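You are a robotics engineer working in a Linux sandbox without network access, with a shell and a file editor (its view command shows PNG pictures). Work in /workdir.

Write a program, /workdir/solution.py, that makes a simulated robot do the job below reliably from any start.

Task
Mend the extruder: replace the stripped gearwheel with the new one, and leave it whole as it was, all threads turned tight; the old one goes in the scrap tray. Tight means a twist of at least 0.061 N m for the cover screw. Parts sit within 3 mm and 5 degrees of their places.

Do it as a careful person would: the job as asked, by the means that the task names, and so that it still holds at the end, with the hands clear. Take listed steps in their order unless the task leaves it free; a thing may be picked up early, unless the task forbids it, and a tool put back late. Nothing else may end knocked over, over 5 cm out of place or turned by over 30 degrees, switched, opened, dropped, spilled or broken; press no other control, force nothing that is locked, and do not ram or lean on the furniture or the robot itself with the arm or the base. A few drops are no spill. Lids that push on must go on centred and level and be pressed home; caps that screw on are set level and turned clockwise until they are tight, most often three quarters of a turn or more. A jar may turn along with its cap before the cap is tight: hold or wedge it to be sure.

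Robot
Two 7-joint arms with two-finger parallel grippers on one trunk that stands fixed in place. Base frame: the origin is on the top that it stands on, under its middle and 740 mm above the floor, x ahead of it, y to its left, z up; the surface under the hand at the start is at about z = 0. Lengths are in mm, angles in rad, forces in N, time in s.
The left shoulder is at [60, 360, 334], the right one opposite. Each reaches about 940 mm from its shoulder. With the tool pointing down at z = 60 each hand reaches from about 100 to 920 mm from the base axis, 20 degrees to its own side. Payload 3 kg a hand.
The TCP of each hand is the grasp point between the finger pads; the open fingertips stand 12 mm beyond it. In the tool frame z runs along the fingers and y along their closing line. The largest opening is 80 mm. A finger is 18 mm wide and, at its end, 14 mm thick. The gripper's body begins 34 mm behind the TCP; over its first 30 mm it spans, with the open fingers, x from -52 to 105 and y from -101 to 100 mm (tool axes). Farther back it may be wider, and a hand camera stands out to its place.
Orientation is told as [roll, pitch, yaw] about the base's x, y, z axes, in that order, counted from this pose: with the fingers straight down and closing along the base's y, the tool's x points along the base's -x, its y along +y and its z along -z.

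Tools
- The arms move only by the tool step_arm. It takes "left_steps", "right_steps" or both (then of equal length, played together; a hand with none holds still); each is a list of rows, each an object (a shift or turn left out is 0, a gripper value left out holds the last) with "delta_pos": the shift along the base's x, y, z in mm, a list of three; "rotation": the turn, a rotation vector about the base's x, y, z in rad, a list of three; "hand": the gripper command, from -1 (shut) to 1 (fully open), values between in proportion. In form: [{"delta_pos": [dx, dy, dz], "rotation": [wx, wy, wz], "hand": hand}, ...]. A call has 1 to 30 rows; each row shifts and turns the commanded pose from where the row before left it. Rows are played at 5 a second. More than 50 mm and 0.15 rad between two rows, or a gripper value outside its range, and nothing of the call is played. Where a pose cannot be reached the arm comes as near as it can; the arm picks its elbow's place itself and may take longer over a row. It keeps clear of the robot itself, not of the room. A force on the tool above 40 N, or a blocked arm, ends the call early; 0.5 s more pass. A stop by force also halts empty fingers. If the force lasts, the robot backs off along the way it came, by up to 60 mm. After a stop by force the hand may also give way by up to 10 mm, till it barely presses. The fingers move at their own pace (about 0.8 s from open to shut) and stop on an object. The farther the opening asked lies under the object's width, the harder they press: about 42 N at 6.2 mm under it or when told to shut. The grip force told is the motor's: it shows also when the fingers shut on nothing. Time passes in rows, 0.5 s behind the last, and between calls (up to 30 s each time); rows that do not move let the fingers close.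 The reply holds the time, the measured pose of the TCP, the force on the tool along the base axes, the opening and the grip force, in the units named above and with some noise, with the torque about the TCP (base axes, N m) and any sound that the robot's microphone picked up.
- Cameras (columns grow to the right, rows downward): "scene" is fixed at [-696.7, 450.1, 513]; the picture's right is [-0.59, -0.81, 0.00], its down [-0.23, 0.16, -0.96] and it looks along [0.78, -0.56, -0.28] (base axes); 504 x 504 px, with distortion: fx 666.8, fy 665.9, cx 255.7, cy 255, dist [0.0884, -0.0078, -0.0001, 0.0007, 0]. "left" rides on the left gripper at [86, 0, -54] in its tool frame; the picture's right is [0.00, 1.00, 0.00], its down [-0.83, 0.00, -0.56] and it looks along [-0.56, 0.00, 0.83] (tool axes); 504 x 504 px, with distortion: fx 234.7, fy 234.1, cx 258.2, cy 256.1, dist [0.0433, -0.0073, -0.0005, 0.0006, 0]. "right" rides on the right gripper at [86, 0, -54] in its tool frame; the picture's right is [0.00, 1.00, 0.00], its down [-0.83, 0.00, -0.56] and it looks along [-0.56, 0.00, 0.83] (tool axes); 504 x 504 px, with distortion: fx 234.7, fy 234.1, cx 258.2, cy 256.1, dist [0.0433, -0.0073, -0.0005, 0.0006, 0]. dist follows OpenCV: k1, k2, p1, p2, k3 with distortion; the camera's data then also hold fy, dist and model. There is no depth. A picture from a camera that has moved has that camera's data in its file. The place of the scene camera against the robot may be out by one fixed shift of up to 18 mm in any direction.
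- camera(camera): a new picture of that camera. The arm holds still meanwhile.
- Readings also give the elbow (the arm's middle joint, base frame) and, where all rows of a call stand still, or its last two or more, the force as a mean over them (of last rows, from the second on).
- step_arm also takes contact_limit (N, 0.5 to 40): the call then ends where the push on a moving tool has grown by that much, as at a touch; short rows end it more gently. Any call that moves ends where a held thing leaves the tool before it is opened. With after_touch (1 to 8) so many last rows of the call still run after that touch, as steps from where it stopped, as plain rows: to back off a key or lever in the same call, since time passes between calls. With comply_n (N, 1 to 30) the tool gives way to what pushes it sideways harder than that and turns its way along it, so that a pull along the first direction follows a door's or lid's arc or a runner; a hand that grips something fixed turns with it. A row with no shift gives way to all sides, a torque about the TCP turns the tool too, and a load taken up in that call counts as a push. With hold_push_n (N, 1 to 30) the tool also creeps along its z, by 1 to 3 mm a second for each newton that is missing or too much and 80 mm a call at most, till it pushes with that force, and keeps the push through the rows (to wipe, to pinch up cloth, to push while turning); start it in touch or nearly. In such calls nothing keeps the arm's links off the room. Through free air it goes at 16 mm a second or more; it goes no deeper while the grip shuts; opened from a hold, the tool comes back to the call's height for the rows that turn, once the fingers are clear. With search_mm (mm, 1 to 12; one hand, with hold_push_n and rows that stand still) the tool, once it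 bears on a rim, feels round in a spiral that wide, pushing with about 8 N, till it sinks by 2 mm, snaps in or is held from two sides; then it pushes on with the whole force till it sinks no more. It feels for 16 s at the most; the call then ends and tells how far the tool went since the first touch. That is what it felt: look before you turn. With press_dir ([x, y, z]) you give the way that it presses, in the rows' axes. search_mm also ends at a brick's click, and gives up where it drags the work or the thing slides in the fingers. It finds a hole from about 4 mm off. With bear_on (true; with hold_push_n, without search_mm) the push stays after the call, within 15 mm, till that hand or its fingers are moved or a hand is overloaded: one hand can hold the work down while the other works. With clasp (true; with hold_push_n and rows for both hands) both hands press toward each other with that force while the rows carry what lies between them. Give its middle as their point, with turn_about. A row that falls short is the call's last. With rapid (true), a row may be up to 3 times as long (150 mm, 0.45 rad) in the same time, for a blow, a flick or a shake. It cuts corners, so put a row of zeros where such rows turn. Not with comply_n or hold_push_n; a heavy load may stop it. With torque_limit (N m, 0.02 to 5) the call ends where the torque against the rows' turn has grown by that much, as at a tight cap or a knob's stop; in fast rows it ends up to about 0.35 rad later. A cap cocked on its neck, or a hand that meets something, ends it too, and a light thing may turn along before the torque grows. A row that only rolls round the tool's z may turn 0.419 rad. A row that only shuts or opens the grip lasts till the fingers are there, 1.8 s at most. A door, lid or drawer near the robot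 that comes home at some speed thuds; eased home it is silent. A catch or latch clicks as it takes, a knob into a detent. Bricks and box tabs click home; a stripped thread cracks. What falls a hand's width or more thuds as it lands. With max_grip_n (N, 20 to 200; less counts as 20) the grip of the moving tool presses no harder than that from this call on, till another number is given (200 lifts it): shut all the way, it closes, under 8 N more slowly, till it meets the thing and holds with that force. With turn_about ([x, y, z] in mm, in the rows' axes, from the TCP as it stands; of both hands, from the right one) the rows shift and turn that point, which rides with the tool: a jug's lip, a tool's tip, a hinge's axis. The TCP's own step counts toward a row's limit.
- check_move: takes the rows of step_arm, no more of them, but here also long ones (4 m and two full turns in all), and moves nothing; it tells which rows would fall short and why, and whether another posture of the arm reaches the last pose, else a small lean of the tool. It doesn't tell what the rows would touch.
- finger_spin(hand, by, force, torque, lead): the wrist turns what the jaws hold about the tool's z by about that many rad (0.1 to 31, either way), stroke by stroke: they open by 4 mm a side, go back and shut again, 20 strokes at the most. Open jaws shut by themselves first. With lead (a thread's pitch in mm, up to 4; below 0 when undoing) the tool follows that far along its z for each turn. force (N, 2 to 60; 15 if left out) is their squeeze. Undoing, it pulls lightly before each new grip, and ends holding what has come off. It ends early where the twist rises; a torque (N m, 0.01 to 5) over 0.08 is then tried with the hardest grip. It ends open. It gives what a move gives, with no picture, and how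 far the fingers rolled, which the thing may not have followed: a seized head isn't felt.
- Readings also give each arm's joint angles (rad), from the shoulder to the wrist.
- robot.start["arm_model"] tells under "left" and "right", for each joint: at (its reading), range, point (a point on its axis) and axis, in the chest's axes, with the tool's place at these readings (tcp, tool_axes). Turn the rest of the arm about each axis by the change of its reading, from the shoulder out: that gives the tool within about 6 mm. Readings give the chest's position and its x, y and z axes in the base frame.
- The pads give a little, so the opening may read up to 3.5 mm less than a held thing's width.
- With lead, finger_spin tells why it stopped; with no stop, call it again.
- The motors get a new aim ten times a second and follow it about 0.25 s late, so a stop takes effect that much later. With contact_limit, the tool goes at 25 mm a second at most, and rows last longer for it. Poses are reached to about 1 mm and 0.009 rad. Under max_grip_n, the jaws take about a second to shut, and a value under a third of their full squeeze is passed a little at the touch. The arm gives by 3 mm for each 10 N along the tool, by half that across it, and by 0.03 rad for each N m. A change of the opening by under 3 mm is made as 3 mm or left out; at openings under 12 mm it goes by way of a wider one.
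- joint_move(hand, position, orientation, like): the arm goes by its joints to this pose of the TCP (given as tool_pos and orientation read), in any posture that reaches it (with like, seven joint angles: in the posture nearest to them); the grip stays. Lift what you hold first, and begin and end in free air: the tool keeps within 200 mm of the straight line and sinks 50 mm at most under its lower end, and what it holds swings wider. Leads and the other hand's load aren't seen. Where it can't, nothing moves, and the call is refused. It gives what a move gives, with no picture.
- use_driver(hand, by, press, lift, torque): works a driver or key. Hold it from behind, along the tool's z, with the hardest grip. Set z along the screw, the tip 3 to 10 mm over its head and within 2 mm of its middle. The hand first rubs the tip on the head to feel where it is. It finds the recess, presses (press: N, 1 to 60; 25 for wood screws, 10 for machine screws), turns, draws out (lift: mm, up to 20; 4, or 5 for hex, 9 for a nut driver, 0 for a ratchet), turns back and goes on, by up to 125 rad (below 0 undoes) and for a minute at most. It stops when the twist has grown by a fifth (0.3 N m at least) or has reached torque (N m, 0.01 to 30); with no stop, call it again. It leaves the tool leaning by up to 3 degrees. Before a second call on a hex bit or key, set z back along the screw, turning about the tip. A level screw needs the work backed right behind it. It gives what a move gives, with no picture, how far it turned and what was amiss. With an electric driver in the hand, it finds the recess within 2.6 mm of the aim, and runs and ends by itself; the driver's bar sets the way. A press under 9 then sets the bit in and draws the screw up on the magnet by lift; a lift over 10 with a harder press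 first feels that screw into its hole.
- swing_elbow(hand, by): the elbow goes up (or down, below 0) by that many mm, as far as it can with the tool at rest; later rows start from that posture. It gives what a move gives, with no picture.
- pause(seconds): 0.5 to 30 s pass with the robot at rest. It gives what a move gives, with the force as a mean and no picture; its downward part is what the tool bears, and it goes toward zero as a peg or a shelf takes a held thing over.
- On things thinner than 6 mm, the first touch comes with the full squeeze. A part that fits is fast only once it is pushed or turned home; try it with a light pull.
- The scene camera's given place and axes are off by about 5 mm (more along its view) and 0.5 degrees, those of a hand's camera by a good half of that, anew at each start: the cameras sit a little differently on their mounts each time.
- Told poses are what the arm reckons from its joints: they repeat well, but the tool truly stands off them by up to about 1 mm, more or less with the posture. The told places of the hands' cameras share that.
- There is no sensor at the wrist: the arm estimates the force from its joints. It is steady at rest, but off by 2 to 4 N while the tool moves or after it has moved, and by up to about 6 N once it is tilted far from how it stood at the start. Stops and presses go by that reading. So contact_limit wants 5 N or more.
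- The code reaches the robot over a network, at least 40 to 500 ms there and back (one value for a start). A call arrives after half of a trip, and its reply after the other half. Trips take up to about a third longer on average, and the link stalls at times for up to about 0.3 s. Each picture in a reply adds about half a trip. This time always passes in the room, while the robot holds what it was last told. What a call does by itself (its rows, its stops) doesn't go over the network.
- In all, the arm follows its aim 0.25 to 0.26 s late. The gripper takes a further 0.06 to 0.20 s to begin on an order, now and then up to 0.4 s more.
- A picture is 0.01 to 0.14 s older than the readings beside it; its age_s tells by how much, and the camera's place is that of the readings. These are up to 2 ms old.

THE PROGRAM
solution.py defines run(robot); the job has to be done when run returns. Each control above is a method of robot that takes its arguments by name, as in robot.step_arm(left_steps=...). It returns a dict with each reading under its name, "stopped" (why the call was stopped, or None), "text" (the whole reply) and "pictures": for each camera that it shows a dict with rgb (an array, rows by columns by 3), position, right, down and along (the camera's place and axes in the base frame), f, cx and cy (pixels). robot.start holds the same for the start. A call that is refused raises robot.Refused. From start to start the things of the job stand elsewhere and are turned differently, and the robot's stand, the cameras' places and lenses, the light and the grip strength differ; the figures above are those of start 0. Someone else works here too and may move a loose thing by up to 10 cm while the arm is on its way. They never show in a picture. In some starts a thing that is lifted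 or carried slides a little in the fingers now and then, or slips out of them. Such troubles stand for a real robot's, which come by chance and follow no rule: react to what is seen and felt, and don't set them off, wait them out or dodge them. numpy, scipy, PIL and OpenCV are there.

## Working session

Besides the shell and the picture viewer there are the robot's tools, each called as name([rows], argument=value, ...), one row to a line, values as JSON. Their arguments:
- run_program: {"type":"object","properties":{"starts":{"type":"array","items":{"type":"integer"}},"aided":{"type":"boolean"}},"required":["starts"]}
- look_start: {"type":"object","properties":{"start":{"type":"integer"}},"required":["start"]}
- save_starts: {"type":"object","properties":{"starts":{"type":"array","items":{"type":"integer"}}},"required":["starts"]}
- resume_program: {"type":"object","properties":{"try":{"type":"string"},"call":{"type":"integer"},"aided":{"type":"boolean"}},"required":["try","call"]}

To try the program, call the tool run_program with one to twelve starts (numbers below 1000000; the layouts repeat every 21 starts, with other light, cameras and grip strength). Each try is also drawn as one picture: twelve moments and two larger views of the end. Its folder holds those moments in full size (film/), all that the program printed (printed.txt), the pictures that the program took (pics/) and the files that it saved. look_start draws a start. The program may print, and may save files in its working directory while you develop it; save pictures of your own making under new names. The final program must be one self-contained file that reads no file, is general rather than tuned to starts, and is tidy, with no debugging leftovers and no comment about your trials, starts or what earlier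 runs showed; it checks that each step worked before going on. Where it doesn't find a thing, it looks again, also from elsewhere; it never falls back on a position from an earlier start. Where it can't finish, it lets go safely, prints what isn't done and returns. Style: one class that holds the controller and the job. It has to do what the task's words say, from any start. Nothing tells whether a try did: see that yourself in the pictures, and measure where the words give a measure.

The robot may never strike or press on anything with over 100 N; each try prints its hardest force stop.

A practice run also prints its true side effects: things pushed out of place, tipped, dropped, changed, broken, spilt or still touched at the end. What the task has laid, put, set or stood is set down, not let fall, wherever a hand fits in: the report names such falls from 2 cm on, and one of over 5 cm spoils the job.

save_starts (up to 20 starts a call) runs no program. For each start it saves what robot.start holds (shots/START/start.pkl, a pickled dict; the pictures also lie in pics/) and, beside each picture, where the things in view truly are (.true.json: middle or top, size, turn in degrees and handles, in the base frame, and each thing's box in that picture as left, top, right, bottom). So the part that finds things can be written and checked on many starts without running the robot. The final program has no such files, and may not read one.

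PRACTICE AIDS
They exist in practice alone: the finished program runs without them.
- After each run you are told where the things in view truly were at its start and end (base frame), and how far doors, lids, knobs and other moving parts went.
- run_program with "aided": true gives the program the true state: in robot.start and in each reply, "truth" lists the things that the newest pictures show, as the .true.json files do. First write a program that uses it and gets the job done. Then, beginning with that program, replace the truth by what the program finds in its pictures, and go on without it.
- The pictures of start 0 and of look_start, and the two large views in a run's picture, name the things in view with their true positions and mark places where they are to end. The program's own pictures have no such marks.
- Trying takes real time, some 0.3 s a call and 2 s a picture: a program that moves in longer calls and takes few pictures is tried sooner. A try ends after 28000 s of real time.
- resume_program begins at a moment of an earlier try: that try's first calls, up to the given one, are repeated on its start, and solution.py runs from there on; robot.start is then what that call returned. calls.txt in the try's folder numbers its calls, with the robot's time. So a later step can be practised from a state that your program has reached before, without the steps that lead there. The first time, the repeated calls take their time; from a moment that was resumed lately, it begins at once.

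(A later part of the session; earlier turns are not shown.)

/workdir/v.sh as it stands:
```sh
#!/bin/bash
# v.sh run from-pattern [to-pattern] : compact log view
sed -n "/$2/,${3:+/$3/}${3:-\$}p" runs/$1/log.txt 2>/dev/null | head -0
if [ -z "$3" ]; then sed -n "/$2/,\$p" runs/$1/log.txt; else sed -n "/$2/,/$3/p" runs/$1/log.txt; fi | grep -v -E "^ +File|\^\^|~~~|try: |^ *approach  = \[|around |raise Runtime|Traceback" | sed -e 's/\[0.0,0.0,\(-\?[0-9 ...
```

run_program(starts=[79,80,81,82,84,85,108,88,89,90,91,107], aided=true)

```text
start 79: the program ran to its end; ended at 813 s after 508 calls; force stops 0; side effects: none; picture: runs/041_start79/film.png
truly, at the start (base frame, mm): gearwheel middle [251.0, -416.0, 16.0], turned -156.0 degrees; extruder cover middle [253.0, -305.0, 70.0], turned -90.0 degrees; cover screw middle [253.0, -278.0, 75.0], turned -90.0 degrees; cover screw middle [253.0, -332.0, 75.0], turned -90.0 degrees; stripped gearwheel middle [253.0, -310.0, 62.0], turned -90.0 degrees; scrap top [248.0, -155.0, 4.0], turned -90.0 degrees; red hex driver middle [183.0, -527.0, 78.0], turned -97.0 degrees; extruder leaflet middle [503.0, -312.0, 133.0], turned -102.0 degrees; extruder body middle [253.0, -305.0, 37.0], turned -90.0 degrees; tool stand middle [155.0, -477.0, 23.0], turned -97.0 degrees; purple knob middle [225.0, -651.0, 10.0], turned -75.0 degrees; brown mailer left lid wing middle [276.0, -752.0, 2.0], turned to 0.0 degrees (shut 90.0, open 0.0); print head leaflet middle [532.0, 235.0, 133.0], turned -90.0 degrees; brown mailer left back ear middle [185.0, -738.0, 2.0], turned to 0.0 degrees (shut 90.0, open 0.0); front cowl middle [345.0, 105.0, 15.0], turned -90.0 degrees
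truly, at the end (base frame, mm): gearwheel middle [253.0, -310.0, 62.0], turned -11.0 degrees; extruder cover middle [253.0, -305.0, 70.0], turned -90.0 degrees; cover screw middle [253.0, -278.0, 75.0], turned 127.0 degrees; cover screw middle [253.0, -332.0, 75.0], turned -104.0 degrees; stripped gearwheel middle [248.0, -154.0, 20.0], turned 137.0 degrees; scrap tray middle [248.0, -155.0, 13.0], turned -90.0 degrees; extruder body middle [253.0, -305.0, 37.0], turned -90.0 degrees; extruder leaflet middle [503.0, -312.0, 133.0], turned -102.0 degrees; print head board middle [308.0, 235.0, 26.0], turned -90.0 degrees; print head leaflet middle [532.0, 235.0, 133.0], turned -90.0 degrees
truly, parts that move: brown mailer left lid wing turns from 90 (shut) to 0 (open) degrees: 0 at the start, 0 to 0 on the way, 0 at the end; brown mailer left back ear turns from 90 (shut) to 0 (open) degrees: 0 at the start, 0 to 0 on the way, 0 at the end; brown mailer left inner wall turns from 90 (shut) to 0 (open) degrees: 0 at the start, 0 to 0 on the way, 0 at the end; brown mailer left wall top turns from 90 (shut) to 0 (open) degrees: 0 at the start, 0 to 0 on the way, 0 at the end; brown mailer lid turns from 90 (shut) to 0 (open) degrees: -0 at the start, -0 to -0 on the way, -0 at the end; brown mailer back wall turns from 90 (shut) to 0 (open) degrees: -0 at the start, -0 to -0 on the way, -0 at the end

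start 80: the program ran to its end; ended at 688 s after 406 calls; force stops 0; side effects: none; picture: runs/041_start80/film.png
truly, at the start (base frame, mm): gearwheel middle [210.0, -315.0, 26.0], turned -82.0 degrees; extruder cover middle [253.0, -205.0, 70.0], turned -90.0 degrees; cover screw middle [253.0, -232.0, 75.0], turned -90.0 degrees; stripped gearwheel middle [253.0, -210.0, 62.0], turned -90.0 degrees; scrap top [248.0, -55.0, 4.0], turned -90.0 degrees; red hex driver middle [226.0, -426.0, 78.0], turned -120.0 degrees; extruder leaflet middle [458.0, -232.0, 133.0], turned -94.0 degrees; blue hex driver middle [363.0, 90.0, 83.0], turned -90.0 degrees; tool stand middle [220.0, -369.0, 23.0], turned -120.0 degrees; purple knob middle [225.0, -551.0, 10.0], turned -75.0 degrees; extruder body middle [253.0, -205.0, 37.0], turned -90.0 degrees; brown mailer left lid wing middle [276.0, -652.0, 2.0], turned to 0.0 degrees (shut 90.0, open 0.0); brown mailer left back ear middle [184.0, -638.0, 2.0], turned to 0.0 degrees (shut 90.0, open 0.0); scrap tray middle [248.0, -55.0, 13.0], turned -90.0 degrees; mailer leaflet middle [554.0, -760.0, 133.0], turned -90.0 degrees; fan grille middle [258.0, 105.0, 16.0], turned -90.0 degrees
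truly, at the end (base frame, mm): gearwheel middle [253.0, -209.0, 62.0], turned -24.0 degrees; extruder cover middle [253.0, -204.0, 70.0], turned -90.0 degrees; cover screw middle [252.0, -177.0, 75.0], turned 147.0 degrees; cover screw middle [253.0, -231.0, 75.0], turned -69.0 degrees; stripped gearwheel middle [247.0, -56.0, 20.0], turned 115.0 degrees; scrap top [248.0, -55.0, 4.0], turned -90.0 degrees; blue hex driver middle [363.0, 90.0, 83.0], turned -90.0 degrees; scrap tray middle [248.0, -55.0, 13.0], turned -90.0 degrees; extruder body middle [253.0, -204.0, 37.0], turned -89.0 degrees; fan grille middle [258.0, 105.0, 16.0], turned -90.0 degrees; extruder leaflet middle [458.0, -232.0, 133.0], turned -94.0 degrees; cowl screw middle [253.0, 179.0, 17.0], turned -90.0 degrees; front cowl middle [345.0, 205.0, 15.0], turned -90.0 degrees; cowl screw middle [253.0, 221.0, 17.0], turned -90.0 degrees; red hex driver middle [226.0, -426.0, 78.0], turned -120.0 degrees; tool stand middle [220.0, -369.0, 23.0], turned -120.0 degrees
truly, parts that move: brown mailer left lid wing turns from 90 (shut) to 0 (open) degrees: 0 at the start, 0 to 0 on the way, 0 at the end; brown mailer left back ear turns from 90 (shut) to 0 (open) degrees: 0 at the start, 0 to 0 on the way, 0 at the end; brown mailer left inner wall turns from 90 (shut) to 0 (open) degrees: 0 at the start, 0 to 0 on the way, 0 at the end; brown mailer left wall top turns from 90 (shut) to 0 (open) degrees: 0 at the start, 0 to 0 on the way, 0 at the end; brown mailer left outer wall turns from 90 (shut) to 0 (open) degrees: 0 at the start, 0 to 0 on the way, 0 at the end; brown mailer left front ear turns from 90 (shut) to 0 (open) degrees: -0 at the start, -0 to -0 on the way, -0 at the end; brown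 mailer right inner wall turns from 90 (shut) to 0 (open) degrees: 0 at the start, 0 to 0 on the way, 0 at the end; brown mailer right front ear turns from 90 (shut) to 0 (open) degrees: -0 at the start, -0 to -0 on the way, -0 at the end

start 81: the program ran to its end; ended at 659 s after 392 calls; force stops 0; side effects: none; picture: runs/041_start81/film.png
truly, at the start (base frame, mm): gearwheel middle [306.0, -350.0, 16.0], turned -165.0 degrees; extruder cover middle [253.0, -205.0, 70.0], turned -90.0 degrees; scrap top [248.0, -55.0, 4.0], turned -90.0 degrees; red hex driver middle [224.0, -420.0, 78.0], turned -91.0 degrees; extruder leaflet middle [497.0, -217.0, 133.0], turned -100.0 degrees; brown mailer left lid wing middle [276.0, -652.0, 2.0], turned to 0.0 degrees (shut 90.0, open 0.0); purple knob middle [225.0, -551.0, 10.0], turned -75.0 degrees; mailer leaflet middle [554.0, -760.0, 133.0], turned -90.0 degrees; brown mailer tuck flap middle [360.0, -760.0, 2.0], turned to -0.0 degrees (shut 90.0, open 0.0); brown mailer left back ear middle [184.0, -638.0, 2.0], turned to 0.0 degrees (shut 90.0, open 0.0); blue hex driver middle [363.0, 90.0, 83.0], turned -90.0 degrees; brown mailer lid middle [275.0, -760.0, 2.0], turned to -0.0 degrees (shut 90.0, open 0.0); tool stand middle [191.0, -374.0, 23.0], turned -91.0 degrees; brown mailer back wall middle [186.0, -760.0, 2.0], turned to -0.0 degrees (shut 90.0, open 0.0); brown mailer right lid wing middle [276.0, -868.0, 2.0], turned to 0.0 degrees (shut 90.0, open 0.0); light switch rocker middle [734.0, -750.0, 453.0], turned to 7.0 degrees (shut -7.0, open 7.0)
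truly, at the end (base frame, mm): gearwheel middle [253.0, -209.0, 62.0], turned 113.0 degrees; extruder cover middle [253.0, -204.0, 70.0], turned -90.0 degrees; cover screw middle [253.0, -177.0, 75.0], turned -140.0 degrees; cover screw middle [253.0, -231.0, 75.0], turned -136.0 degrees; stripped gearwheel middle [249.0, -55.0, 20.0], turned 112.0 degrees; scrap top [248.0, -55.0, 4.0], turned -90.0 degrees; scrap tray middle [248.0, -55.0, 13.0], turned -90.0 degrees; extruder body middle [253.0, -204.0, 37.0], turned -90.0 degrees; fan grille middle [258.0, 105.0, 16.0], turned -90.0 degrees; extruder leaflet middle [497.0, -217.0, 133.0], turned -100.0 degrees; front cowl middle [345.0, 205.0, 15.0], turned -90.0 degrees; red hex driver middle [224.0, -420.0, 78.0], turned -91.0 degrees; tool stand middle [191.0, -374.0, 23.0], turned -91.0 degrees
truly, parts that move: brown mailer left lid wing turns from 90 (shut) to 0 (open) degrees: 0 at the start, 0 to 0 on the way, 0 at the end; brown mailer tuck flap turns from 90 (shut) to 0 (open) degrees: -0 at the start, -0 to -0 on the way, -0 at the end; brown mailer left back ear turns from 90 (shut) to 0 (open) degrees: 0 at the start, 0 to 0 on the way, 0 at the end; brown mailer lid turns from 90 (shut) to 0 (open) degrees: -0 at the start, -0 to -0 on the way, -0 at the end; brown mailer back wall turns from 90 (shut) to 0 (open) degrees: -0 at the start, -0 to -0 on the way, -0 at the end; brown mailer right lid wing turns from 90 (shut) to 0 (open) degrees: 0 at the start, 0 to 0 on the way, 0 at the end; light switch rocker turns from -7 (shut) to 7 (open) degrees: 7 at the start, 7 to 7 on the way, 7 at the end; brown mailer left inner wall turns from 90 (shut) to 0 (open) degrees: 0 at the start, 0 to 0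 on the way, 0 at the end

start 82: the program ran to its end; ended at 973 s after 549 calls; force stops 0; side effects: none; picture: runs/041_start82/film.png
truly, at the start (base frame, mm): gearwheel middle [315.0, -410.0, 16.0], turned -10.0 degrees; extruder cover middle [253.0, -305.0, 70.0], turned -90.0 degrees; cover screw middle [253.0, -278.0, 75.0], turned -90.0 degrees; cover screw middle [253.0, -332.0, 75.0], turned -90.0 degrees; stripped gearwheel middle [253.0, -310.0, 62.0], turned -90.0 degrees; scrap top [248.0, -155.0, 4.0], turned -90.0 degrees; extruder leaflet middle [474.0, -306.0, 133.0], turned -88.0 degrees; extruder body middle [253.0, -305.0, 37.0], turned -90.0 degrees; tool stand middle [183.0, -466.0, 23.0], turned -104.0 degrees; purple knob middle [225.0, -651.0, 10.0], turned -75.0 degrees; brown mailer left lid wing middle [276.0, -752.0, 2.0], turned to 0.0 degrees (shut 90.0, open 0.0); scrap tray middle [248.0, -155.0, 13.0], turned -90.0 degrees; print head leaflet middle [532.0, 235.0, 133.0], turned -90.0 degrees; front cowl middle [345.0, 105.0, 15.0], turned -90.0 degrees; fan grille middle [258.0, 5.0, 16.0], turned -90.0 degrees
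truly, at the end (base frame, mm): gearwheel middle [253.0, -309.0, 62.0], turned 88.0 degrees; extruder cover middle [253.0, -304.0, 70.0], turned -90.0 degrees; cover screw middle [253.0, -277.0, 75.0], turned 17.0 degrees; cover screw middle [253.0, -331.0, 75.0], turned -92.0 degrees; stripped gearwheel middle [248.0, -155.0, 20.0], turned 126.0 degrees; scrap top [248.0, -155.0, 4.0], turned -90.0 degrees; fan grille middle [258.0, 5.0, 16.0], turned -90.0 degrees; scrap tray middle [248.0, -155.0, 13.0], turned -90.0 degrees; extruder body middle [253.0, -304.0, 37.0], turned -90.0 degrees; extruder leaflet middle [474.0, -306.0, 133.0], turned -88.0 degrees; print head board middle [308.0, 235.0, 26.0], turned -90.0 degrees; brown mailer right front ear middle [6.0, -982.0, 2.0], turned to -0.0 degrees (shut 90.0, open 0.0); brown mailer right outer wall middle [95.0, -987.0, 2.0], turned to 0.0 degrees (shut 90.0, open 0.0); brown mailer right wall top middle [95.0, -1020.0, 2.0], turned to 0.0 degrees (shut 90.0, open 0.0); brown mailer right inner wall middle [95.0, -1052.0, 2.0], turned to 0.0 degrees (shut 90.0, open 0.0); brown mailer front wall middle [5.0, -860.0, 2.0], turned to 0.0 degrees (shut 90.0, open 0.0)
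truly, parts that move: brown mailer left lid wing turns from 90 (shut) to 0 (open) degrees: 0 at the start, 0 to 0 on the way, 0 at the end; brown mailer left inner wall turns from 90 (shut) to 0 (open) degrees: 0 at the start, 0 to 0 on the way, 0 at the end; brown mailer left wall top turns from 90 (shut) to 0 (open) degrees: 0 at the start, 0 to 0 on the way, 0 at the end; brown mailer left back ear turns from 90 (shut) to 0 (open) degrees: 0 at the start, 0 to 0 on the way, 0 at the end; brown mailer left outer wall turns from 90 (shut) to 0 (open) degrees: 0 at the start, 0 to 0 on the way, 0 at the end; brown mailer left front ear turns from 90 (shut) to 0 (open) degrees: -0 at the start, -0 to -0 on the way, -0 at the end; brown mailer right outer wall turns from 90 (shut) to 0 (open) degrees: 0 at the start, 0 to 0 on the way, 0 at the end; brown mailer right wall top turns from 90 (shut) to 0 (open) degrees: 0 at the start, 0 to 0 on the way, 0 at the end

start 84: the program ran to its end; ended at 825 s after 512 calls; force stops 0; side effects: none; picture: runs/041_start84/film.png
truly, at the start (base frame, mm): gearwheel middle [137.0, -228.0, 16.0], turned -177.0 degrees; extruder cover middle [253.0, -305.0, 70.0], turned -90.0 degrees; cover screw middle [253.0, -332.0, 75.0], turned -90.0 degrees; stripped gearwheel middle [253.0, -310.0, 62.0], turned -90.0 degrees; scrap top [248.0, -155.0, 4.0], turned -90.0 degrees; red hex driver middle [205.0, -515.0, 78.0], turned -78.0 degrees; blue hex driver middle [363.0, -10.0, 83.0], turned -90.0 degrees; extruder leaflet middle [467.0, -303.0, 133.0], turned -84.0 degrees; purple knob middle [225.0, -651.0, 10.0], turned -75.0 degrees; tool stand middle [163.0, -477.0, 23.0], turned -78.0 degrees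; print head leaflet middle [532.0, 235.0, 133.0], turned -90.0 degrees; brown mailer left lid wing middle [276.0, -752.0, 2.0], turned to 0.0 degrees (shut 90.0, open 0.0); extruder body middle [253.0, -305.0, 37.0], turned -90.0 degrees; front cowl middle [345.0, 105.0, 15.0], turned -90.0 degrees; brown mailer left back ear middle [185.0, -738.0, 2.0], turned to 0.0 degrees (shut 90.0, open 0.0); fan grille middle [258.0, 5.0, 16.0], turned -90.0 degrees
truly, at the end (base frame, mm): gearwheel middle [252.0, -311.0, 62.0], turned -170.0 degrees; extruder cover middle [252.0, -306.0, 70.0], turned -90.0 degrees; cover screw middle [253.0, -279.0, 75.0], turned 139.0 degrees; cover screw middle [252.0, -333.0, 75.0], turned -115.0 degrees; stripped gearwheel middle [248.0, -155.0, 20.0], turned 126.0 degrees; scrap top [248.0, -155.0, 4.0], turned -90.0 degrees; blue hex driver middle [363.0, -10.0, 83.0], turned -90.0 degrees; fan grille middle [258.0, 5.0, 16.0], turned -90.0 degrees; scrap tray middle [248.0, -155.0, 13.0], turned -90.0 degrees; cowl screw middle [253.0, 79.0, 17.0], turned -90.0 degrees; cowl screw middle [253.0, 121.0, 17.0], turned -90.0 degrees; front cowl middle [345.0, 105.0, 15.0], turned -90.0 degrees; extruder body middle [253.0, -306.0, 37.0], turned -90.0 degrees; extruder leaflet middle [467.0, -303.0, 133.0], turned -84.0 degrees; print head jig middle [308.0, 235.0, 33.0], turned -90.0 degrees; print head board middle [308.0, 235.0, 26.0], turned -90.0 degrees
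truly, parts that move: brown mailer left lid wing turns from 90 (shut) to 0 (open) degrees: 0 at the start, 0 to 0 on the way, 0 at the end; brown mailer left back ear turns from 90 (shut) to 0 (open) degrees: 0 at the start, 0 to 0 on the way, 0 at the end; brown mailer left inner wall turns from 90 (shut) to 0 (open) degrees: 0 at the start, 0 to 0 on the way, 0 at the end; brown mailer left wall top turns from 90 (shut) to 0 (open) degrees: 0 at the start, 0 to 0 on the way, 0 at the end; brown mailer right front ear turns from 90 (shut) to 0 (open) degrees: -0 at the start, -0 to -0 on the way, -0 at the end; brown mailer right outer wall turns from 90 (shut) to 0 (open) degrees: 0 at the start, 0 to 0 on the way, 0 at the end

start 85: the program ran to its end; ended at 2153 s after 778 calls; force stops 0; side effects: none; picture: runs/041_start85/film.png
truly, at the start (base frame, mm): gearwheel middle [337.0, -282.0, 16.0], turned -37.0 degrees; extruder cover middle [253.0, -155.0, 70.0], turned -90.0 degrees; cover screw middle [253.0, -128.0, 75.0], turned -90.0 degrees; cover screw middle [253.0, -182.0, 75.0], turned -90.0 degrees; stripped gearwheel middle [253.0, -160.0, 62.0], turned -90.0 degrees; scrap top [248.0, -5.0, 4.0], turned -90.0 degrees; extruder leaflet middle [476.0, -183.0, 133.0], turned -88.0 degrees; red hex driver middle [237.0, -366.0, 78.0], turned -105.0 degrees; blue hex driver middle [363.0, 140.0, 83.0], turned -90.0 degrees; purple knob middle [225.0, -501.0, 10.0], turned -75.0 degrees; brown mailer left lid wing middle [276.0, -602.0, 2.0], turned to 0.0 degrees (shut 90.0, open 0.0); tool stand middle [217.0, -313.0, 23.0], turned -105.0 degrees; mailer leaflet middle [554.0, -710.0, 133.0], turned -90.0 degrees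; extruder body middle [253.0, -155.0, 37.0], turned -90.0 degrees; brown mailer left back ear middle [184.0, -588.0, 2.0], turned to 0.0 degrees (shut 90.0, open 0.0); scrap tray middle [248.0, -5.0, 13.0], turned -90.0 degrees
truly, at the end (base frame, mm): extruder cover middle [141.0, -162.0, 8.0], turned 1.0 degrees; cover screw middle [114.0, -162.0, 13.0], turned 135.0 degrees; cover screw middle [168.0, -161.0, 13.0], turned -163.0 degrees; stripped gearwheel middle [248.0, -5.0, 20.0], turned -88.0 degrees; scrap top [248.0, -5.0, 4.0], turned -90.0 degrees; extruder body middle [253.0, -154.0, 37.0], turned -90.0 degrees; scrap tray middle [248.0, -5.0, 13.0], turned -90.0 degrees; extruder leaflet middle [476.0, -183.0, 133.0], turned -88.0 degrees; fan grille middle [258.0, 155.0, 16.0], turned -90.0 degrees; red hex driver middle [237.0, -366.0, 78.0], turned -105.0 degrees; tool stand middle [217.0, -313.0, 23.0], turned -105.0 degrees; brown mailer right inner wall middle [95.0, -902.0, 2.0], turned to 0.0 degrees (shut 90.0, open 0.0); brown mailer right wall top middle [95.0, -870.0, 2.0], turned to 0.0 degrees (shut 90.0, open 0.0); brown mailer right outer wall middle [95.0, -837.0, 2.0], turned to 0.0 degrees (shut 90.0, open 0.0); brown mailer right front ear middle [6.0, -832.0, 2.0], turned to -0.0 degrees (shut 90.0, open 0.0); blue pulley middle [225.0, -918.0, 10.0], turned -90.0 degrees
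truly, parts that move: brown mailer left lid wing turns from 90 (shut) to 0 (open) degrees: 0 at the start, 0 to 0 on the way, 0 at the end; brown mailer left back ear turns from 90 (shut) to 0 (open) degrees: 0 at the start, 0 to 0 on the way, 0 at the end; brown mailer left inner wall turns from 90 (shut) to 0 (open) degrees: 0 at the start, 0 to 0 on the way, 0 at the end; brown mailer left wall top turns from 90 (shut) to 0 (open) degrees: 0 at the start, 0 to 0 on the way, 0 at the end; brown mailer tuck flap turns from 90 (shut) to 0 (open) degrees: -0 at the start, -0 to -0 on the way, -0 at the end; brown mailer lid turns from 90 (shut) to 0 (open) degrees: -0 at the start, -0 to -0 on the way, -0 at the end; brown mailer right outer wall turns from 90 (shut) to 0 (open) degrees: 0 at the start, 0 to 0 on the way, 0 at the end; brown mailer right back ear turns from 90 (shut) to 0 (open) degrees: 0 at the start, 0 to 0 on the way, 0 at the end

start 108: the program ran to its end; ended at 397 s after 225 calls; force stops 10, the hardest at 78 N; side effects: ex base was pushed out of place; picture: runs/041_start108/film.png
truly, at the start (base frame, mm): gearwheel middle [39.0, -180.0, 16.0], turned 84.0 degrees; extruder cover middle [203.0, -155.0, 70.0], turned -90.0 degrees; cover screw middle [203.0, -128.0, 75.0], turned -90.0 degrees; cover screw middle [203.0, -182.0, 75.0], turned -90.0 degrees; stripped gearwheel middle [203.0, -160.0, 62.0], turned -90.0 degrees; scrap top [198.0, -5.0, 4.0], turned -90.0 degrees; mailer leaflet middle [504.0, -710.0, 133.0], turned -90.0 degrees; red hex driver middle [265.0, -379.0, 78.0], turned -85.0 degrees; extruder leaflet middle [450.0, -171.0, 133.0], turned -87.0 degrees; light switch rocker middle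 [684.0, -700.0, 453.0], turned to 7.0 degrees (shut -7.0, open 7.0); brown mailer left lid wing middle [226.0, -602.0, 2.0], turned to 0.0 degrees (shut 90.0, open 0.0); brown mailer tuck flap middle [310.0, -710.0, 2.0], turned to -0.0 degrees (shut 90.0, open 0.0); brown mailer lid middle [225.0, -710.0, 2.0], turned to -0.0 degrees (shut 90.0, open 0.0); tool stand middle [227.0, -336.0, 23.0], turned -85.0 degrees; brown mailer back wall middle [136.0, -710.0, 2.0], turned to -0.0 degrees (shut 90.0, open 0.0); brown mailer right lid wing middle [226.0, -818.0, 2.0], turned to 0.0 degrees (shut 90.0, open 0.0)
truly, at the end (base frame, mm): gearwheel middle [39.0, -180.0, 16.0], turned 84.0 degrees; extruder cover middle [306.0, -56.0, 76.0], turned 31.0 degrees; cover screw middle [283.0, -70.0, 80.0], turned -158.0 degrees; cover screw middle [327.0, -42.0, 84.0], turned -101.0 degrees; stripped gearwheel middle [315.0, -75.0, 62.0], turned -21.0 degrees; scrap top [190.0, 2.0, 4.0], turned -93.0 degrees; extruder body middle [309.0, -75.0, 37.0], turned -10.0 degrees; blue hex driver middle [313.0, 140.0, 83.0], turned -90.0 degrees; scrap tray middle [190.0, 2.0, 13.0], turned -93.0 degrees; extruder leaflet middle [483.0, -170.0, 133.0], turned -88.0 degrees; fan grille middle [208.0, 155.0, 16.0], turned -90.0 degrees; red hex driver middle [264.0, -384.0, 78.0], turned -86.0 degrees; tool stand middle [229.0, -340.0, 23.0], turned -86.0 degrees; cowl screw middle [203.0, 229.0, 17.0], turned -90.0 degrees; front cowl middle [295.0, 255.0, 15.0], turned -90.0 degrees; cowl screw middle [203.0, 271.0, 17.0], turned -90.0 degrees
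truly, parts that move: light switch rocker turns from -7 (shut) to 7 (open) degrees: 7 at the start, 7 to 7 on the way, 7 at the end; brown mailer left lid wing turns from 90 (shut) to 0 (open) degrees: 0 at the start, 0 to 0 on the way, 0 at the end; brown mailer tuck flap turns from 90 (shut) to 0 (open) degrees: -0 at the start, -0 to -0 on the way, -0 at the end; brown mailer lid turns from 90 (shut) to 0 (open) degrees: -0 at the start, -0 to -0 on the way, -0 at the end; brown mailer back wall turns from 90 (shut) to 0 (open) degrees: -0 at the start, -0 to -0 on the way, -0 at the end; brown mailer right lid wing turns from 90 (shut) to 0 (open) degrees: 0 at the start, 0 to 0 on the way, 0 at the end; brown mailer left inner wall turns from 90 (shut) to 0 (open) degrees: 0 at the start, 0 to 0 on the way, 0 at the end; brown mailer left wall top turns from 90 (shut) to 0 (open) degrees: 0 at the start, 0 to 0 on the way, 0 at the end

start 88: the program ran to its end; ended at 619 s after 379 calls; force stops 0; side effects: none; picture: runs/041_start88/film.png
truly, at the start (base frame, mm): gearwheel middle [314.0, -334.0, 16.0], turned 3.0 degrees; extruder cover middle [253.0, -205.0, 70.0], turned -90.0 degrees; cover screw middle [253.0, -178.0, 75.0], turned -90.0 degrees; cover screw middle [253.0, -232.0, 75.0], turned -90.0 degrees; stripped gearwheel middle [253.0, -210.0, 62.0], turned -90.0 degrees; scrap top [248.0, -55.0, 4.0], turned -90.0 degrees; red hex driver middle [256.0, -420.0, 78.0], turned -90.0 degrees; extruder leaflet middle [499.0, -224.0, 133.0], turned -76.0 degrees; purple knob middle [225.0, -551.0, 10.0], turned -75.0 degrees; tool stand middle [223.0, -374.0, 23.0], turned -90.0 degrees; brown mailer left lid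 wing middle [276.0, -652.0, 2.0], turned to 0.0 degrees (shut 90.0, open 0.0); brown mailer left back ear middle [184.0, -638.0, 2.0], turned to 0.0 degrees (shut 90.0, open 0.0); mailer leaflet middle [554.0, -760.0, 133.0], turned -90.0 degrees; extruder body middle [253.0, -205.0, 37.0], turned -90.0 degrees; brown mailer tuck flap middle [360.0, -760.0, 2.0], turned to -0.0 degrees (shut 90.0, open 0.0); brown mailer lid middle [275.0, -760.0, 2.0], turned to -0.0 degrees (shut 90.0, open 0.0)
truly, at the end (base frame, mm): gearwheel middle [253.0, -209.0, 62.0], turned 174.0 degrees; extruder cover middle [253.0, -205.0, 70.0], turned -92.0 degrees; cover screw middle [254.0, -178.0, 75.0], turned 147.0 degrees; cover screw middle [253.0, -232.0, 75.0], turned -1.0 degrees; stripped gearwheel middle [248.0, -55.0, 20.0], turned 115.0 degrees; scrap top [248.0, -55.0, 4.0], turned -90.0 degrees; scrap tray middle [248.0, -55.0, 13.0], turned -90.0 degrees; extruder body middle [253.0, -205.0, 37.0], turned -92.0 degrees; fan grille middle [258.0, 105.0, 16.0], turned -90.0 degrees; extruder leaflet middle [499.0, -224.0, 133.0], turned -76.0 degrees; red hex driver middle [256.0, -420.0, 78.0], turned -90.0 degrees; tool stand middle [223.0, -374.0, 23.0], turned -90.0 degrees
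truly, parts that move: brown mailer left lid wing turns from 90 (shut) to 0 (open) degrees: 0 at the start, 0 to 0 on the way, 0 at the end; brown mailer left back ear turns from 90 (shut) to 0 (open) degrees: 0 at the start, 0 to 0 on the way, 0 at the end; brown mailer tuck flap turns from 90 (shut) to 0 (open) degrees: -0 at the start, -0 to -0 on the way, -0 at the end; brown mailer lid turns from 90 (shut) to 0 (open) degrees: -0 at the start, -0 to -0 on the way, -0 at the end; brown mailer left inner wall turns from 90 (shut) to 0 (open) degrees: 0 at the start, 0 to 0 on the way, 0 at the end; brown mailer left wall top turns from 90 (shut) to 0 (open) degrees: 0 at the start, 0 to 0 on the way, 0 at the end; brown mailer left front ear turns from 90 (shut) to 0 (open) degrees: -0 at the start, -0 to -0 on the way, -0 at the end

start 89: the program ran to its end; ended at 647 s after 393 calls; force stops 0; side effects: none; picture: runs/041_start89/film.png
truly, at the start (base frame, mm): gearwheel middle [149.0, -101.0, 16.0], turned 83.0 degrees; extruder cover middle [253.0, -205.0, 70.0], turned -90.0 degrees; cover screw middle [253.0, -178.0, 75.0], turned -90.0 degrees; cover screw middle [253.0, -232.0, 75.0], turned -90.0 degrees; stripped gearwheel middle [253.0, -210.0, 62.0], turned -90.0 degrees; scrap top [248.0, -55.0, 4.0], turned -90.0 degrees; red hex driver middle [220.0, -423.0, 78.0], turned -115.0 degrees; extruder leaflet middle [443.0, -240.0, 133.0], turned -97.0 degrees; tool stand middle [210.0, -368.0, 23.0], turned -115.0 degrees; extruder body middle [253.0, -205.0, 37.0], turned -90.0 degrees; purple knob middle [225.0, -551.0, 10.0], turned -75.0 degrees; brown mailer left lid wing middle [276.0, -652.0, 2.0], turned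 to 0.0 degrees (shut 90.0, open 0.0); brown mailer left back ear middle [184.0, -638.0, 2.0], turned to 0.0 degrees (shut 90.0, open 0.0); scrap tray middle [248.0, -55.0, 13.0], turned -90.0 degrees
truly, at the end (base frame, mm): gearwheel middle [254.0, -210.0, 62.0], turned 78.0 degrees; extruder cover middle [253.0, -205.0, 70.0], turned -90.0 degrees; cover screw middle [253.0, -178.0, 75.0], turned 142.0 degrees; cover screw middle [254.0, -232.0, 75.0], turned -167.0 degrees; stripped gearwheel middle [249.0, -56.0, 20.0], turned 104.0 degrees; scrap top [248.0, -55.0, 4.0], turned -90.0 degrees; scrap tray middle [248.0, -55.0, 13.0], turned -90.0 degrees; extruder body middle [254.0, -205.0, 37.0], turned -89.0 degrees; fan grille middle [258.0, 105.0, 16.0], turned -90.0 degrees; extruder leaflet middle [443.0, -240.0, 133.0], turned -97.0 degrees; cowl screw middle [253.0, 179.0, 17.0], turned -90.0 degrees; cowl screw middle [253.0, 221.0, 17.0], turned -90.0 degrees; red hex driver middle [220.0, -423.0, 78.0], turned -115.0 degrees; brown mailer right inner wall middle [95.0, -952.0, 2.0], turned to 0.0 degrees (shut 90.0, open 0.0); brown mailer right wall top middle [95.0, -920.0, 2.0], turned to 0.0 degrees (shut 90.0, open 0.0); brown mailer right front ear middle [6.0, -882.0, 2.0], turned to -0.0 degrees (shut 90.0, open 0.0)
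truly, parts that move: brown mailer left lid wing turns from 90 (shut) to 0 (open) degrees: 0 at the start, 0 to 0 on the way, 0 at the end; brown mailer left back ear turns from 90 (shut) to 0 (open) degrees: 0 at the start, 0 to 0 on the way, 0 at the end; brown mailer left inner wall turns from 90 (shut) to 0 (open) degrees: 0 at the start, 0 to 0 on the way, 0 at the end; brown mailer left wall top turns from 90 (shut) to 0 (open) degrees: 0 at the start, 0 to 0 on the way, 0 at the end; brown mailer right back ear turns from 90 (shut) to 0 (open) degrees: 0 at the start, 0 to 0 on the way, 0 at the end; brown mailer right inner wall turns from 90 (shut) to 0 (open) degrees: 0 at the start, 0 to 0 on the way, 0 at the end; brown mailer right wall top turns from 90 (shut) to 0 (open) degrees: 0 at the start, 0 to 0 on the way, 0 at the end; brown mailer right front ear turns from 90 (shut) to 0 (open) degrees: -0 at the start, -0 to -0 on the way, -0 at the end

start 90: the program ran to its end; ended at 740 s after 381 calls; force stops 0; side effects: none; picture: runs/041_start90/film.png
truly, at the start (base frame, mm): gearwheel middle [318.0, -357.0, 16.0], turned 18.0 degrees; extruder cover middle [253.0, -205.0, 70.0], turned -90.0 degrees; cover screw middle [253.0, -178.0, 75.0], turned -90.0 degrees; cover screw middle [253.0, -232.0, 75.0], turned -90.0 degrees; stripped gearwheel middle [253.0, -210.0, 62.0], turned -90.0 degrees; red hex driver middle [270.0, -441.0, 78.0], turned -88.0 degrees; extruder leaflet middle [478.0, -230.0, 133.0], turned -84.0 degrees; blue hex driver middle [363.0, 90.0, 83.0], turned -90.0 degrees; tool stand middle [235.0, -396.0, 23.0], turned -88.0 degrees; purple knob middle [225.0, -551.0, 10.0], turned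 -75.0 degrees; extruder body middle [253.0, -205.0, 37.0], turned -90.0 degrees; brown mailer left lid wing middle [276.0, -652.0, 2.0], turned to 0.0 degrees (shut 90.0, open 0.0); scrap tray middle [248.0, -55.0, 13.0], turned -90.0 degrees
truly, at the end (base frame, mm): gearwheel middle [252.0, -208.0, 62.0], turned -102.0 degrees; extruder cover middle [252.0, -203.0, 70.0], turned -91.0 degrees; cover screw middle [253.0, -176.0, 75.0], turned 127.0 degrees; cover screw middle [252.0, -230.0, 75.0], turned -142.0 degrees; stripped gearwheel middle [248.0, -55.0, 20.0], turned 115.0 degrees; scrap top [248.0, -55.0, 4.0], turned -90.0 degrees; blue hex driver middle [363.0, 90.0, 83.0], turned -90.0 degrees; scrap tray middle [248.0, -55.0, 13.0], turned -90.0 degrees; extruder body middle [252.0, -203.0, 37.0], turned -91.0 degrees; fan grille middle [258.0, 105.0, 16.0], turned -90.0 degrees; extruder leaflet middle [478.0, -230.0, 133.0], turned -84.0 degrees; cowl screw middle [253.0, 179.0, 17.0], turned -90.0 degrees; front cowl middle [345.0, 205.0, 15.0], turned -90.0 degrees; cowl screw middle [253.0, 221.0, 17.0], turned -90.0 degrees; red hex driver middle [270.0, -441.0, 78.0], turned -88.0 degrees; tool stand middle [235.0, -396.0, 23.0], turned -88.0 degrees
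truly, parts that move: brown mailer left lid wing turns from 90 (shut) to 0 (open) degrees: 0 at the start, 0 to 0 on the way, 0 at the end; brown mailer left inner wall turns from 90 (shut) to 0 (open) degrees: 0 at the start, 0 to 0 on the way, 0 at the end; brown mailer left wall top turns from 90 (shut) to 0 (open) degrees: 0 at the start, 0 to 0 on the way, 0 at the end; brown mailer left back ear turns from 90 (shut) to 0 (open) degrees: 0 at the start, 0 to 0 on the way, 0 at the end; brown mailer lid turns from 90 (shut) to 0 (open) degrees: -0 at the start, -0 to -0 on the way, -0 at the end; brown mailer tuck flap turns from 90 (shut) to 0 (open) degrees: -0 at the start, -0 to -0 on the way, -0 at the end; brown mailer back wall turns from 90 (shut) to 0 (open) degrees: -0 at the start, -0 to -0 on the way, -0 at the end

start 91: the program ran to its end; ended at 760 s after 410 calls; force stops 0; side effects: none; picture: runs/041_start91/film.png
truly, at the start (base frame, mm): gearwheel middle [141.0, -220.0, 16.0], turned -106.0 degrees; extruder cover middle [253.0, -155.0, 70.0], turned -90.0 degrees; cover screw middle [253.0, -128.0, 75.0], turned -90.0 degrees; cover screw middle [253.0, -182.0, 75.0], turned -90.0 degrees; stripped gearwheel middle [253.0, -160.0, 62.0], turned -90.0 degrees; scrap top [248.0, -5.0, 4.0], turned -90.0 degrees; extruder leaflet middle [490.0, -153.0, 133.0], turned -91.0 degrees; red hex driver middle [319.0, -387.0, 78.0], turned -88.0 degrees; blue hex driver middle [363.0, 140.0, 83.0], turned -90.0 degrees; purple knob middle [225.0, -501.0, 10.0], turned -75.0 degrees; tool stand middle [285.0, -342.0, 23.0], turned -88.0 degrees; brown mailer left lid wing middle [276.0, -602.0, 2.0], turned to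 0.0 degrees (shut 90.0, open 0.0); scrap tray middle [248.0, -5.0, 13.0], turned -90.0 degrees; extruder body middle [253.0, -155.0, 37.0], turned -90.0 degrees; brown mailer left back ear middle [184.0, -588.0, 2.0], turned to 0.0 degrees (shut 90.0, open 0.0); fan grille middle [258.0, 155.0, 16.0], turned -90.0 degrees
truly, at the end (base frame, mm): gearwheel middle [253.0, -160.0, 62.0], turned -79.0 degrees; extruder cover middle [253.0, -155.0, 70.0], turned -90.0 degrees; cover screw middle [253.0, -128.0, 75.0], turned 72.0 degrees; cover screw middle [253.0, -182.0, 75.0], turned -63.0 degrees; stripped gearwheel middle [249.0, -5.0, 20.0], turned 115.0 degrees; scrap top [248.0, -5.0, 4.0], turned -90.0 degrees; extruder body middle [253.0, -155.0, 37.0], turned -91.0 degrees; scrap tray middle [248.0, -5.0, 13.0], turned -90.0 degrees; extruder leaflet middle [490.0, -153.0, 133.0], turned -91.0 degrees; fan grille middle [258.0, 155.0, 16.0], turned -90.0 degrees; red hex driver middle [319.0, -387.0, 78.0], turned -88.0 degrees; tool stand middle [285.0, -342.0, 23.0], turned -88.0 degrees
truly, parts that move: brown mailer left lid wing turns from 90 (shut) to 0 (open) degrees: 0 at the start, 0 to 0 on the way, 0 at the end; brown mailer left back ear turns from 90 (shut) to 0 (open) degrees: 0 at the start, 0 to 0 on the way, 0 at the end; brown mailer left inner wall turns from 90 (shut) to 0 (open) degrees: 0 at the start, 0 to 0 on the way, 0 at the end; brown mailer left wall top turns from 90 (shut) to 0 (open) degrees: 0 at the start, 0 to 0 on the way, 0 at the end; brown mailer left outer wall turns from 90 (shut) to 0 (open) degrees: 0 at the start, 0 to 0 on the way, 0 at the end

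start 107: the program ran to its end; ended at 868 s after 547 calls; force stops 0; side effects: none; picture: runs/041_start107/film.png
truly, at the start (base frame, mm): gearwheel middle [339.0, -247.0, 16.0], turned 176.0 degrees; extruder cover middle [253.0, -405.0, 70.0], turned -90.0 degrees; cover screw middle [253.0, -378.0, 75.0], turned -90.0 degrees; cover screw middle [253.0, -432.0, 75.0], turned -90.0 degrees; stripped gearwheel middle [253.0, -410.0, 62.0], turned -90.0 degrees; scrap top [248.0, -255.0, 4.0], turned -90.0 degrees; extruder leaflet middle [475.0, -424.0, 133.0], turned -92.0 degrees; extruder body middle [253.0, -405.0, 37.0], turned -90.0 degrees; red hex driver middle [204.0, -612.0, 78.0], turned -70.0 degrees; print head leaflet middle [532.0, 135.0, 133.0], turned -90.0 degrees; blue hex driver middle [363.0, -110.0, 83.0], turned -90.0 degrees; scrap tray middle [248.0, -255.0, 13.0], turned -90.0 degrees; tool stand middle [157.0, -580.0, 23.0], turned -70.0 degrees; purple knob middle [225.0, -751.0, 10.0], turned -75.0 degrees
truly, at the end (base frame, mm): gearwheel middle [258.0, -383.0, 62.0], turned 109.0 degrees; stripped gearwheel middle [249.0, -256.0, 20.0], turned 115.0 degrees; scrap top [248.0, -255.0, 4.0], turned -90.0 degrees; blue hex driver middle [363.0, -110.0, 83.0], turned -90.0 degrees; fan grille middle [258.0, -95.0, 16.0], turned -90.0 degrees; front cowl middle [345.0, 5.0, 15.0], turned -90.0 degrees; print head jig middle [308.0, 135.0, 33.0], turned -90.0 degrees; scrap tray middle [248.0, -255.0, 13.0], turned -90.0 degrees; print head board middle [308.0, 135.0, 26.0], turned -90.0 degrees; print head leaflet middle [532.0, 135.0, 133.0], turned -90.0 degrees; hotend clamp middle [250.0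, 242.0, 18.0], turned -90.0 degrees; extruder body middle [257.0, -378.0, 37.0], turned -90.0 degrees; hotend middle [341.0, 275.0, 20.0], turned -90.0 degrees; hotend fan middle [252.0, 306.0, 14.0], turned -90.0 degrees
truly, parts that move: brown mailer left inner wall turns from 90 (shut) to 0 (open) degrees: 0 at the start, 0 to 0 on the way, 0 at the end; brown mailer left wall top turns from 90 (shut) to 0 (open) degrees: 0 at the start, 0 to 0 on the way, 0 at the end; brown mailer left back ear turns from 90 (shut) to 0 (open) degrees: 0 at the start, 0 to 0 on the way, 0 at the end
```

```bash
cd /workdir && python3 dg.py 041 | sed -E 's/ weak[0-9.]+//g; s/(ref )+/ref /g; s/( g[0-9.]+)+/ g/g' | cut -c1-420 | grep -A6 -E "start(85|107|108|82)" | grep -v "^--" | head -40
```

```text
041_start107 survey survey shift_extruder gripC approach=None survey 
  take_off_cover@115 ts(0 7.10) ref [4.2,-0.2] ts(1 7.10) [4.6,4.8] survey lift_offC gripC ref approach=None set_aside t12.7 
  scrap_old_gear@391 find grip put_in_tray ref t24.4 find 
  fit_new_gear@443 find grip insert feel_home t73.6 find 
  put_on_cover@508 pick_upC findC seeC gripC approach=None set_aside t14.5 
  fit_new_gear@547 survey find pick_upC findC seeC gripC approach=None set_aside t14.1 
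  fit_new_gear@616 survey find pick_upC findC seeC gripC approach=None set_aside t14.7 
041_start108 survey 
  take_off_cover@42 ts(0 7.10) [4.5,0.4] ts(1 6.60) [4.4,4.6] survey lift_offC gripC set_aside {'stopped': 'stopped in row 17 (left hand): the force on the tool passed its limit at 40 N } approach=None pick_upC findC seeC {'stopped': 'stopped in row 20 (left hand): the force on the tool passed its limit at 40 N } {'stopped': 'stopped in row 6 (left hand): the force on the tool passed its limit at 40 N (} {'stopped': 
  withdraw@391 END 225 397.0
041_start79 survey 
  take_off_cover@37 ts(0 7.10) [4.8,1.1] ts(1 5.73) ref [4.7,4.6] survey lift_offC gripC ref set_aside t15.0 
  scrap_old_gear@290 find g grip g put_in_tray t26.7 find 
  fit_new_gear@372 find g grip insert feel_home t68.1 t68.1 find g 
041_start82 survey 
  take_off_cover@43 ts(0 7.10) [5.0,0.5] ts(1 6.48) ref [4.5,4.4] survey lift_offC gripC set_aside t15.2 
  scrap_old_gear@347 find g grip g put_in_tray t24.4 find 
  fit_new_gear@448 find grip insert ref feel_home t75.5 t74.6 t75.5 t68.6 t68.6 find g 
  put_on_cover@544 ref pick_upC findC seeC gripC t15.0 seatC feel_home t84.1 t84.4 t84.2 t84.4 t84.3 t84.2 t77.3 
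  tighten_screws@637 ts(0 -6.50) [0,4.4] ts(1 -6.50) [0,0.1] ts(1 -1.12) ref TQ ts(0 -1.00) TQ [0.3,0.6] shift_extruder gripC The extruder is mended. 
  withdraw@969 END 549 973.0
041_start85 survey 
  take_off_cover@39 ts(0 7.10) [4.4,0.6] ts(1 6.35) [4.2,4.7] survey lift_offC gripC set_aside t13.8 
  scrap_old_gear@255 find g grip g put_in_tray g t25.1 find g 
  fit_new_gear@298 find g grip g insert feel_home t73.9 t74.8 t74.2 t75.1 t73.7 t74.8 t75.0 t74.1 t74.1 t75.1 feel_home=False insert_gear=False set_aside t21.3 find g survey g survey g ref approach=None g ref approach=None ref approach=None g ref approach=None ref approach=None g ref approach=None ref approach=None g survey g ref g survey g ref approach=None ref approach=None g ref g Stopped, as the new gearwheel was
  withdraw@2133 END 778 2152.5
041_start88 survey 
  take_off_cover@38 ts(0 7.10) [4.2,0.1] ts(1 6.98) [4.1,4.3] survey lift_offC gripC set_aside t13.1 
```

```bash
cd /workdir && W=230 ./v.sh 041_start108 '> find_extruder' | head -64
```

```text
> find_extruder t=7.3 
> survey t=7.3 
pic1 t=10.1 [289.9,-59.8,379.9,0,0.45] w=80.2 new[39,-180,16]y84t0 cov[203,-155,70]y-90t0 scr[203,-128,75]y-90t0 scr[203,-182,75]y-90t0 old[203,-160,62]y-90t0 bod[203,-155,37]y-90t0 tra[198,-5,13]y-90t0 drv[265,-379,78]y-85t1
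pic2 t=13.1 [300.1,-300.1,344.6,0,0.35] w=80.2
pic3 t=19.5 [260.3,-180.0,379.6,-3.1,0.35] w=80.2
fit = (<[397.4,-175.3,78.3] 78.6> [0.22,0.35,0.23]) 
fit = (<[397.9,-173.8,78.3] -101.1> [0.28,0.43,0.2]) 
fit = (<[387.2,-309.0,78.3] -88.1> [0.41,0.56,0.32]) 
fit = (<[386.9,-308.9,78.3] 91.9> [0.34,0.49,0.32]) 
fit = (<[215.7,-418.6,78.3] -46.4> [0.08,0.06,0.1]) 
fit = (<[225.7,-430.6,78.3] 123.6> [0.12,0.02,0.11]) 
fit = (<[205.3,-497.8,78.3] -73.2> [0,0.08,0.12]) 
fit = (<[205.3,-497.8,78.3] 107.0> [0,0.08,0.12]) 
fit = (<[202.9,-153.7,78.3] -89.7> [0.82,0.89,0.53]) 
fit = (<[202.8,-153.6,78.3] 90.3> [0.65,0.71,0.44]) 
fit = (<[153.8,-456.7,78.3] 92.7> [0.07,0.03,0.12]) 
fit = (<[153.8,-456.7,78.3] -87.4> [0.08,0.03,0.12]) 
fit = (<[67.9,-439.2,78.3] -1.8> [0,0.04,0]) 
fit = (<[69.2,-439.1,78.3] 177.6> [0,0.04,0]) 
fit = (<[-7.3,-615.8,78.3] 74.0> 0.04) 
fit = (<[-8.2,-617.5,78.3] -109.8> 0.05) 
search = <[202.9,-153.7,78.3] -89.7> 
pic4 t=27.2 [201.7,-143.0,136.1,-4.6,0] w=80.2
pic5 t=31.5 [192.1,-155.5,136.3,-3.0,0] w=80.2
pic6 t=35.5 [202.7,-164.3,136.4,-1.6,0] w=80.2
pic7 t=39.6 [213.8,-154.0,136.9,0,0] w=80.2
pic8 t=42.4 [232.4,-166.6,128.0,-0.4,0.4] w=80.2
fit = (<[203.0,-153.9,78.3] -89.5> [0.77,0.39,0.64,0.92,0.97]) 
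fit = (<[203.0,-153.9,78.3] 90.5> [0.62,0.36,0.58,0.77,0.83]) 
fit = (<[203.0,-153.9,78.3] -89.9> [0.76,0.39,0.64,0.92,0.97,0.83,0.89,0.52]) 
> take_off_cover t=42.4 
> turn_screw t=42.4 (0 7.10)
pic9 t=55.6 [203.2,-126.5,114.0,-4.8,0] w=16.0
fit = (<[202.8,-154.3,78.3] -89.8> [0.77]) 
lower ([202.71,-127.27,92.3,-4.8,0]) = -0.00 
[6.8 0.02][6.1 0.08][6.1 0.13][6.1 0.05][6.1 0.09][6.1 0.1][6.1 0.08][6.5 -0.02][6.5 0.09] turn_screw = False 
pic10 t=143.0 [201.8,-154.1,137.2,0,-0.2] w=16.3 cov[203,-154,70]y-90t0 scr[203,-127,80]y161t0 scr[203,-181,75]y-90t0 old[203,-159,62]y-90t0 bod[203,-154,37]y-90t0
fit = (<[202.5,-153.3,78.3] -90.2> [0.91]) 
screw_lifts = [4.5,0.4] 
> turn_screw t=143.0 (1 6.60)
pic11 t=153.9 [201.8,-180.2,114.4,-4.84,0] w=16.3
fit = (<[202.4,-153.3,78.3] -89.4> [0.45]) 
lower ([202.72,-180.32,92.7,-4.85,0]) = -0.30 
[6.8 0.08][6.1 0.08][6.1 0.07][6.1 0.07][6.1 0.06][6.1 0.12][6.1 0.08][6.1 0.09] turn_screw = False 
pic12 t=231.7 [200.7,-153.0,137.1,0,-0.2] w=16.3 scr[203,-127,80]y162t0 scr[203,-181,80]y171t0
fit = (<[202.3,-153.2,78.3] -89.9> [0.87]) 
screw_lifts = [4.4,4.6] 
> survey t=231.7 
pic13 t=234.8 [290.4,-60.1,380.6,0,0.45] w=16.3
pic14 t=237.7 [299.5,-299.8,344.7,0,0.35] w=16.3
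pic15 t=244.1 [260.8,-180.3,380.3,-3.1,0.35] w=16.3
gear_spots = ([38.0,-180.0,11.0] [242.0,-284.0,11.0] [60.0,-276.0,11.0] [240.0,-204.0,11.0] [240.0,-102.0,11.0] [498.0,-188.0,11.0] [-18.0,-534.0,11.0]) 
> lift_off_cover t=244.1 
> grip_cover t=244.1 
pic16 t=251.8 [202.1,-153.4,103.5,-1.56,0] w=56.2
fit = (<[203.0,-153.5,78.3] -89.7> [0.81]) 
lower ([202.98,-153.53,75.8,-1.57,0]) = -0.10 
hold = True 
grip_cover = True 
pic17 t=260.7 [202.9,-153.8,104.0,-1.56,0] w=39.1 cov[203,-154,98]y-89t0 scr[203,-128,104]y162t12 scr[203,-182,104]y171t0 old[203,-155,79]y-89t12 bod[203,-145,56]y-89t12
fit = (<[203.2,-154.2,106.3] [0.1,-0.1,-89.5]> [0.57]) 
fit = (<[203.2,-154.4,106.3] [0.2,0,-89.6]> [0.56]) 
see_held_cover () = 0.15 
pic18 t=260.7 [202.9,-153.8,104.0,-1.56,0] w=39.1 scr[203,-128,104]y162t13 old[203,-155,79]y-89t13 bod[203,-145,56]y-89t13
```

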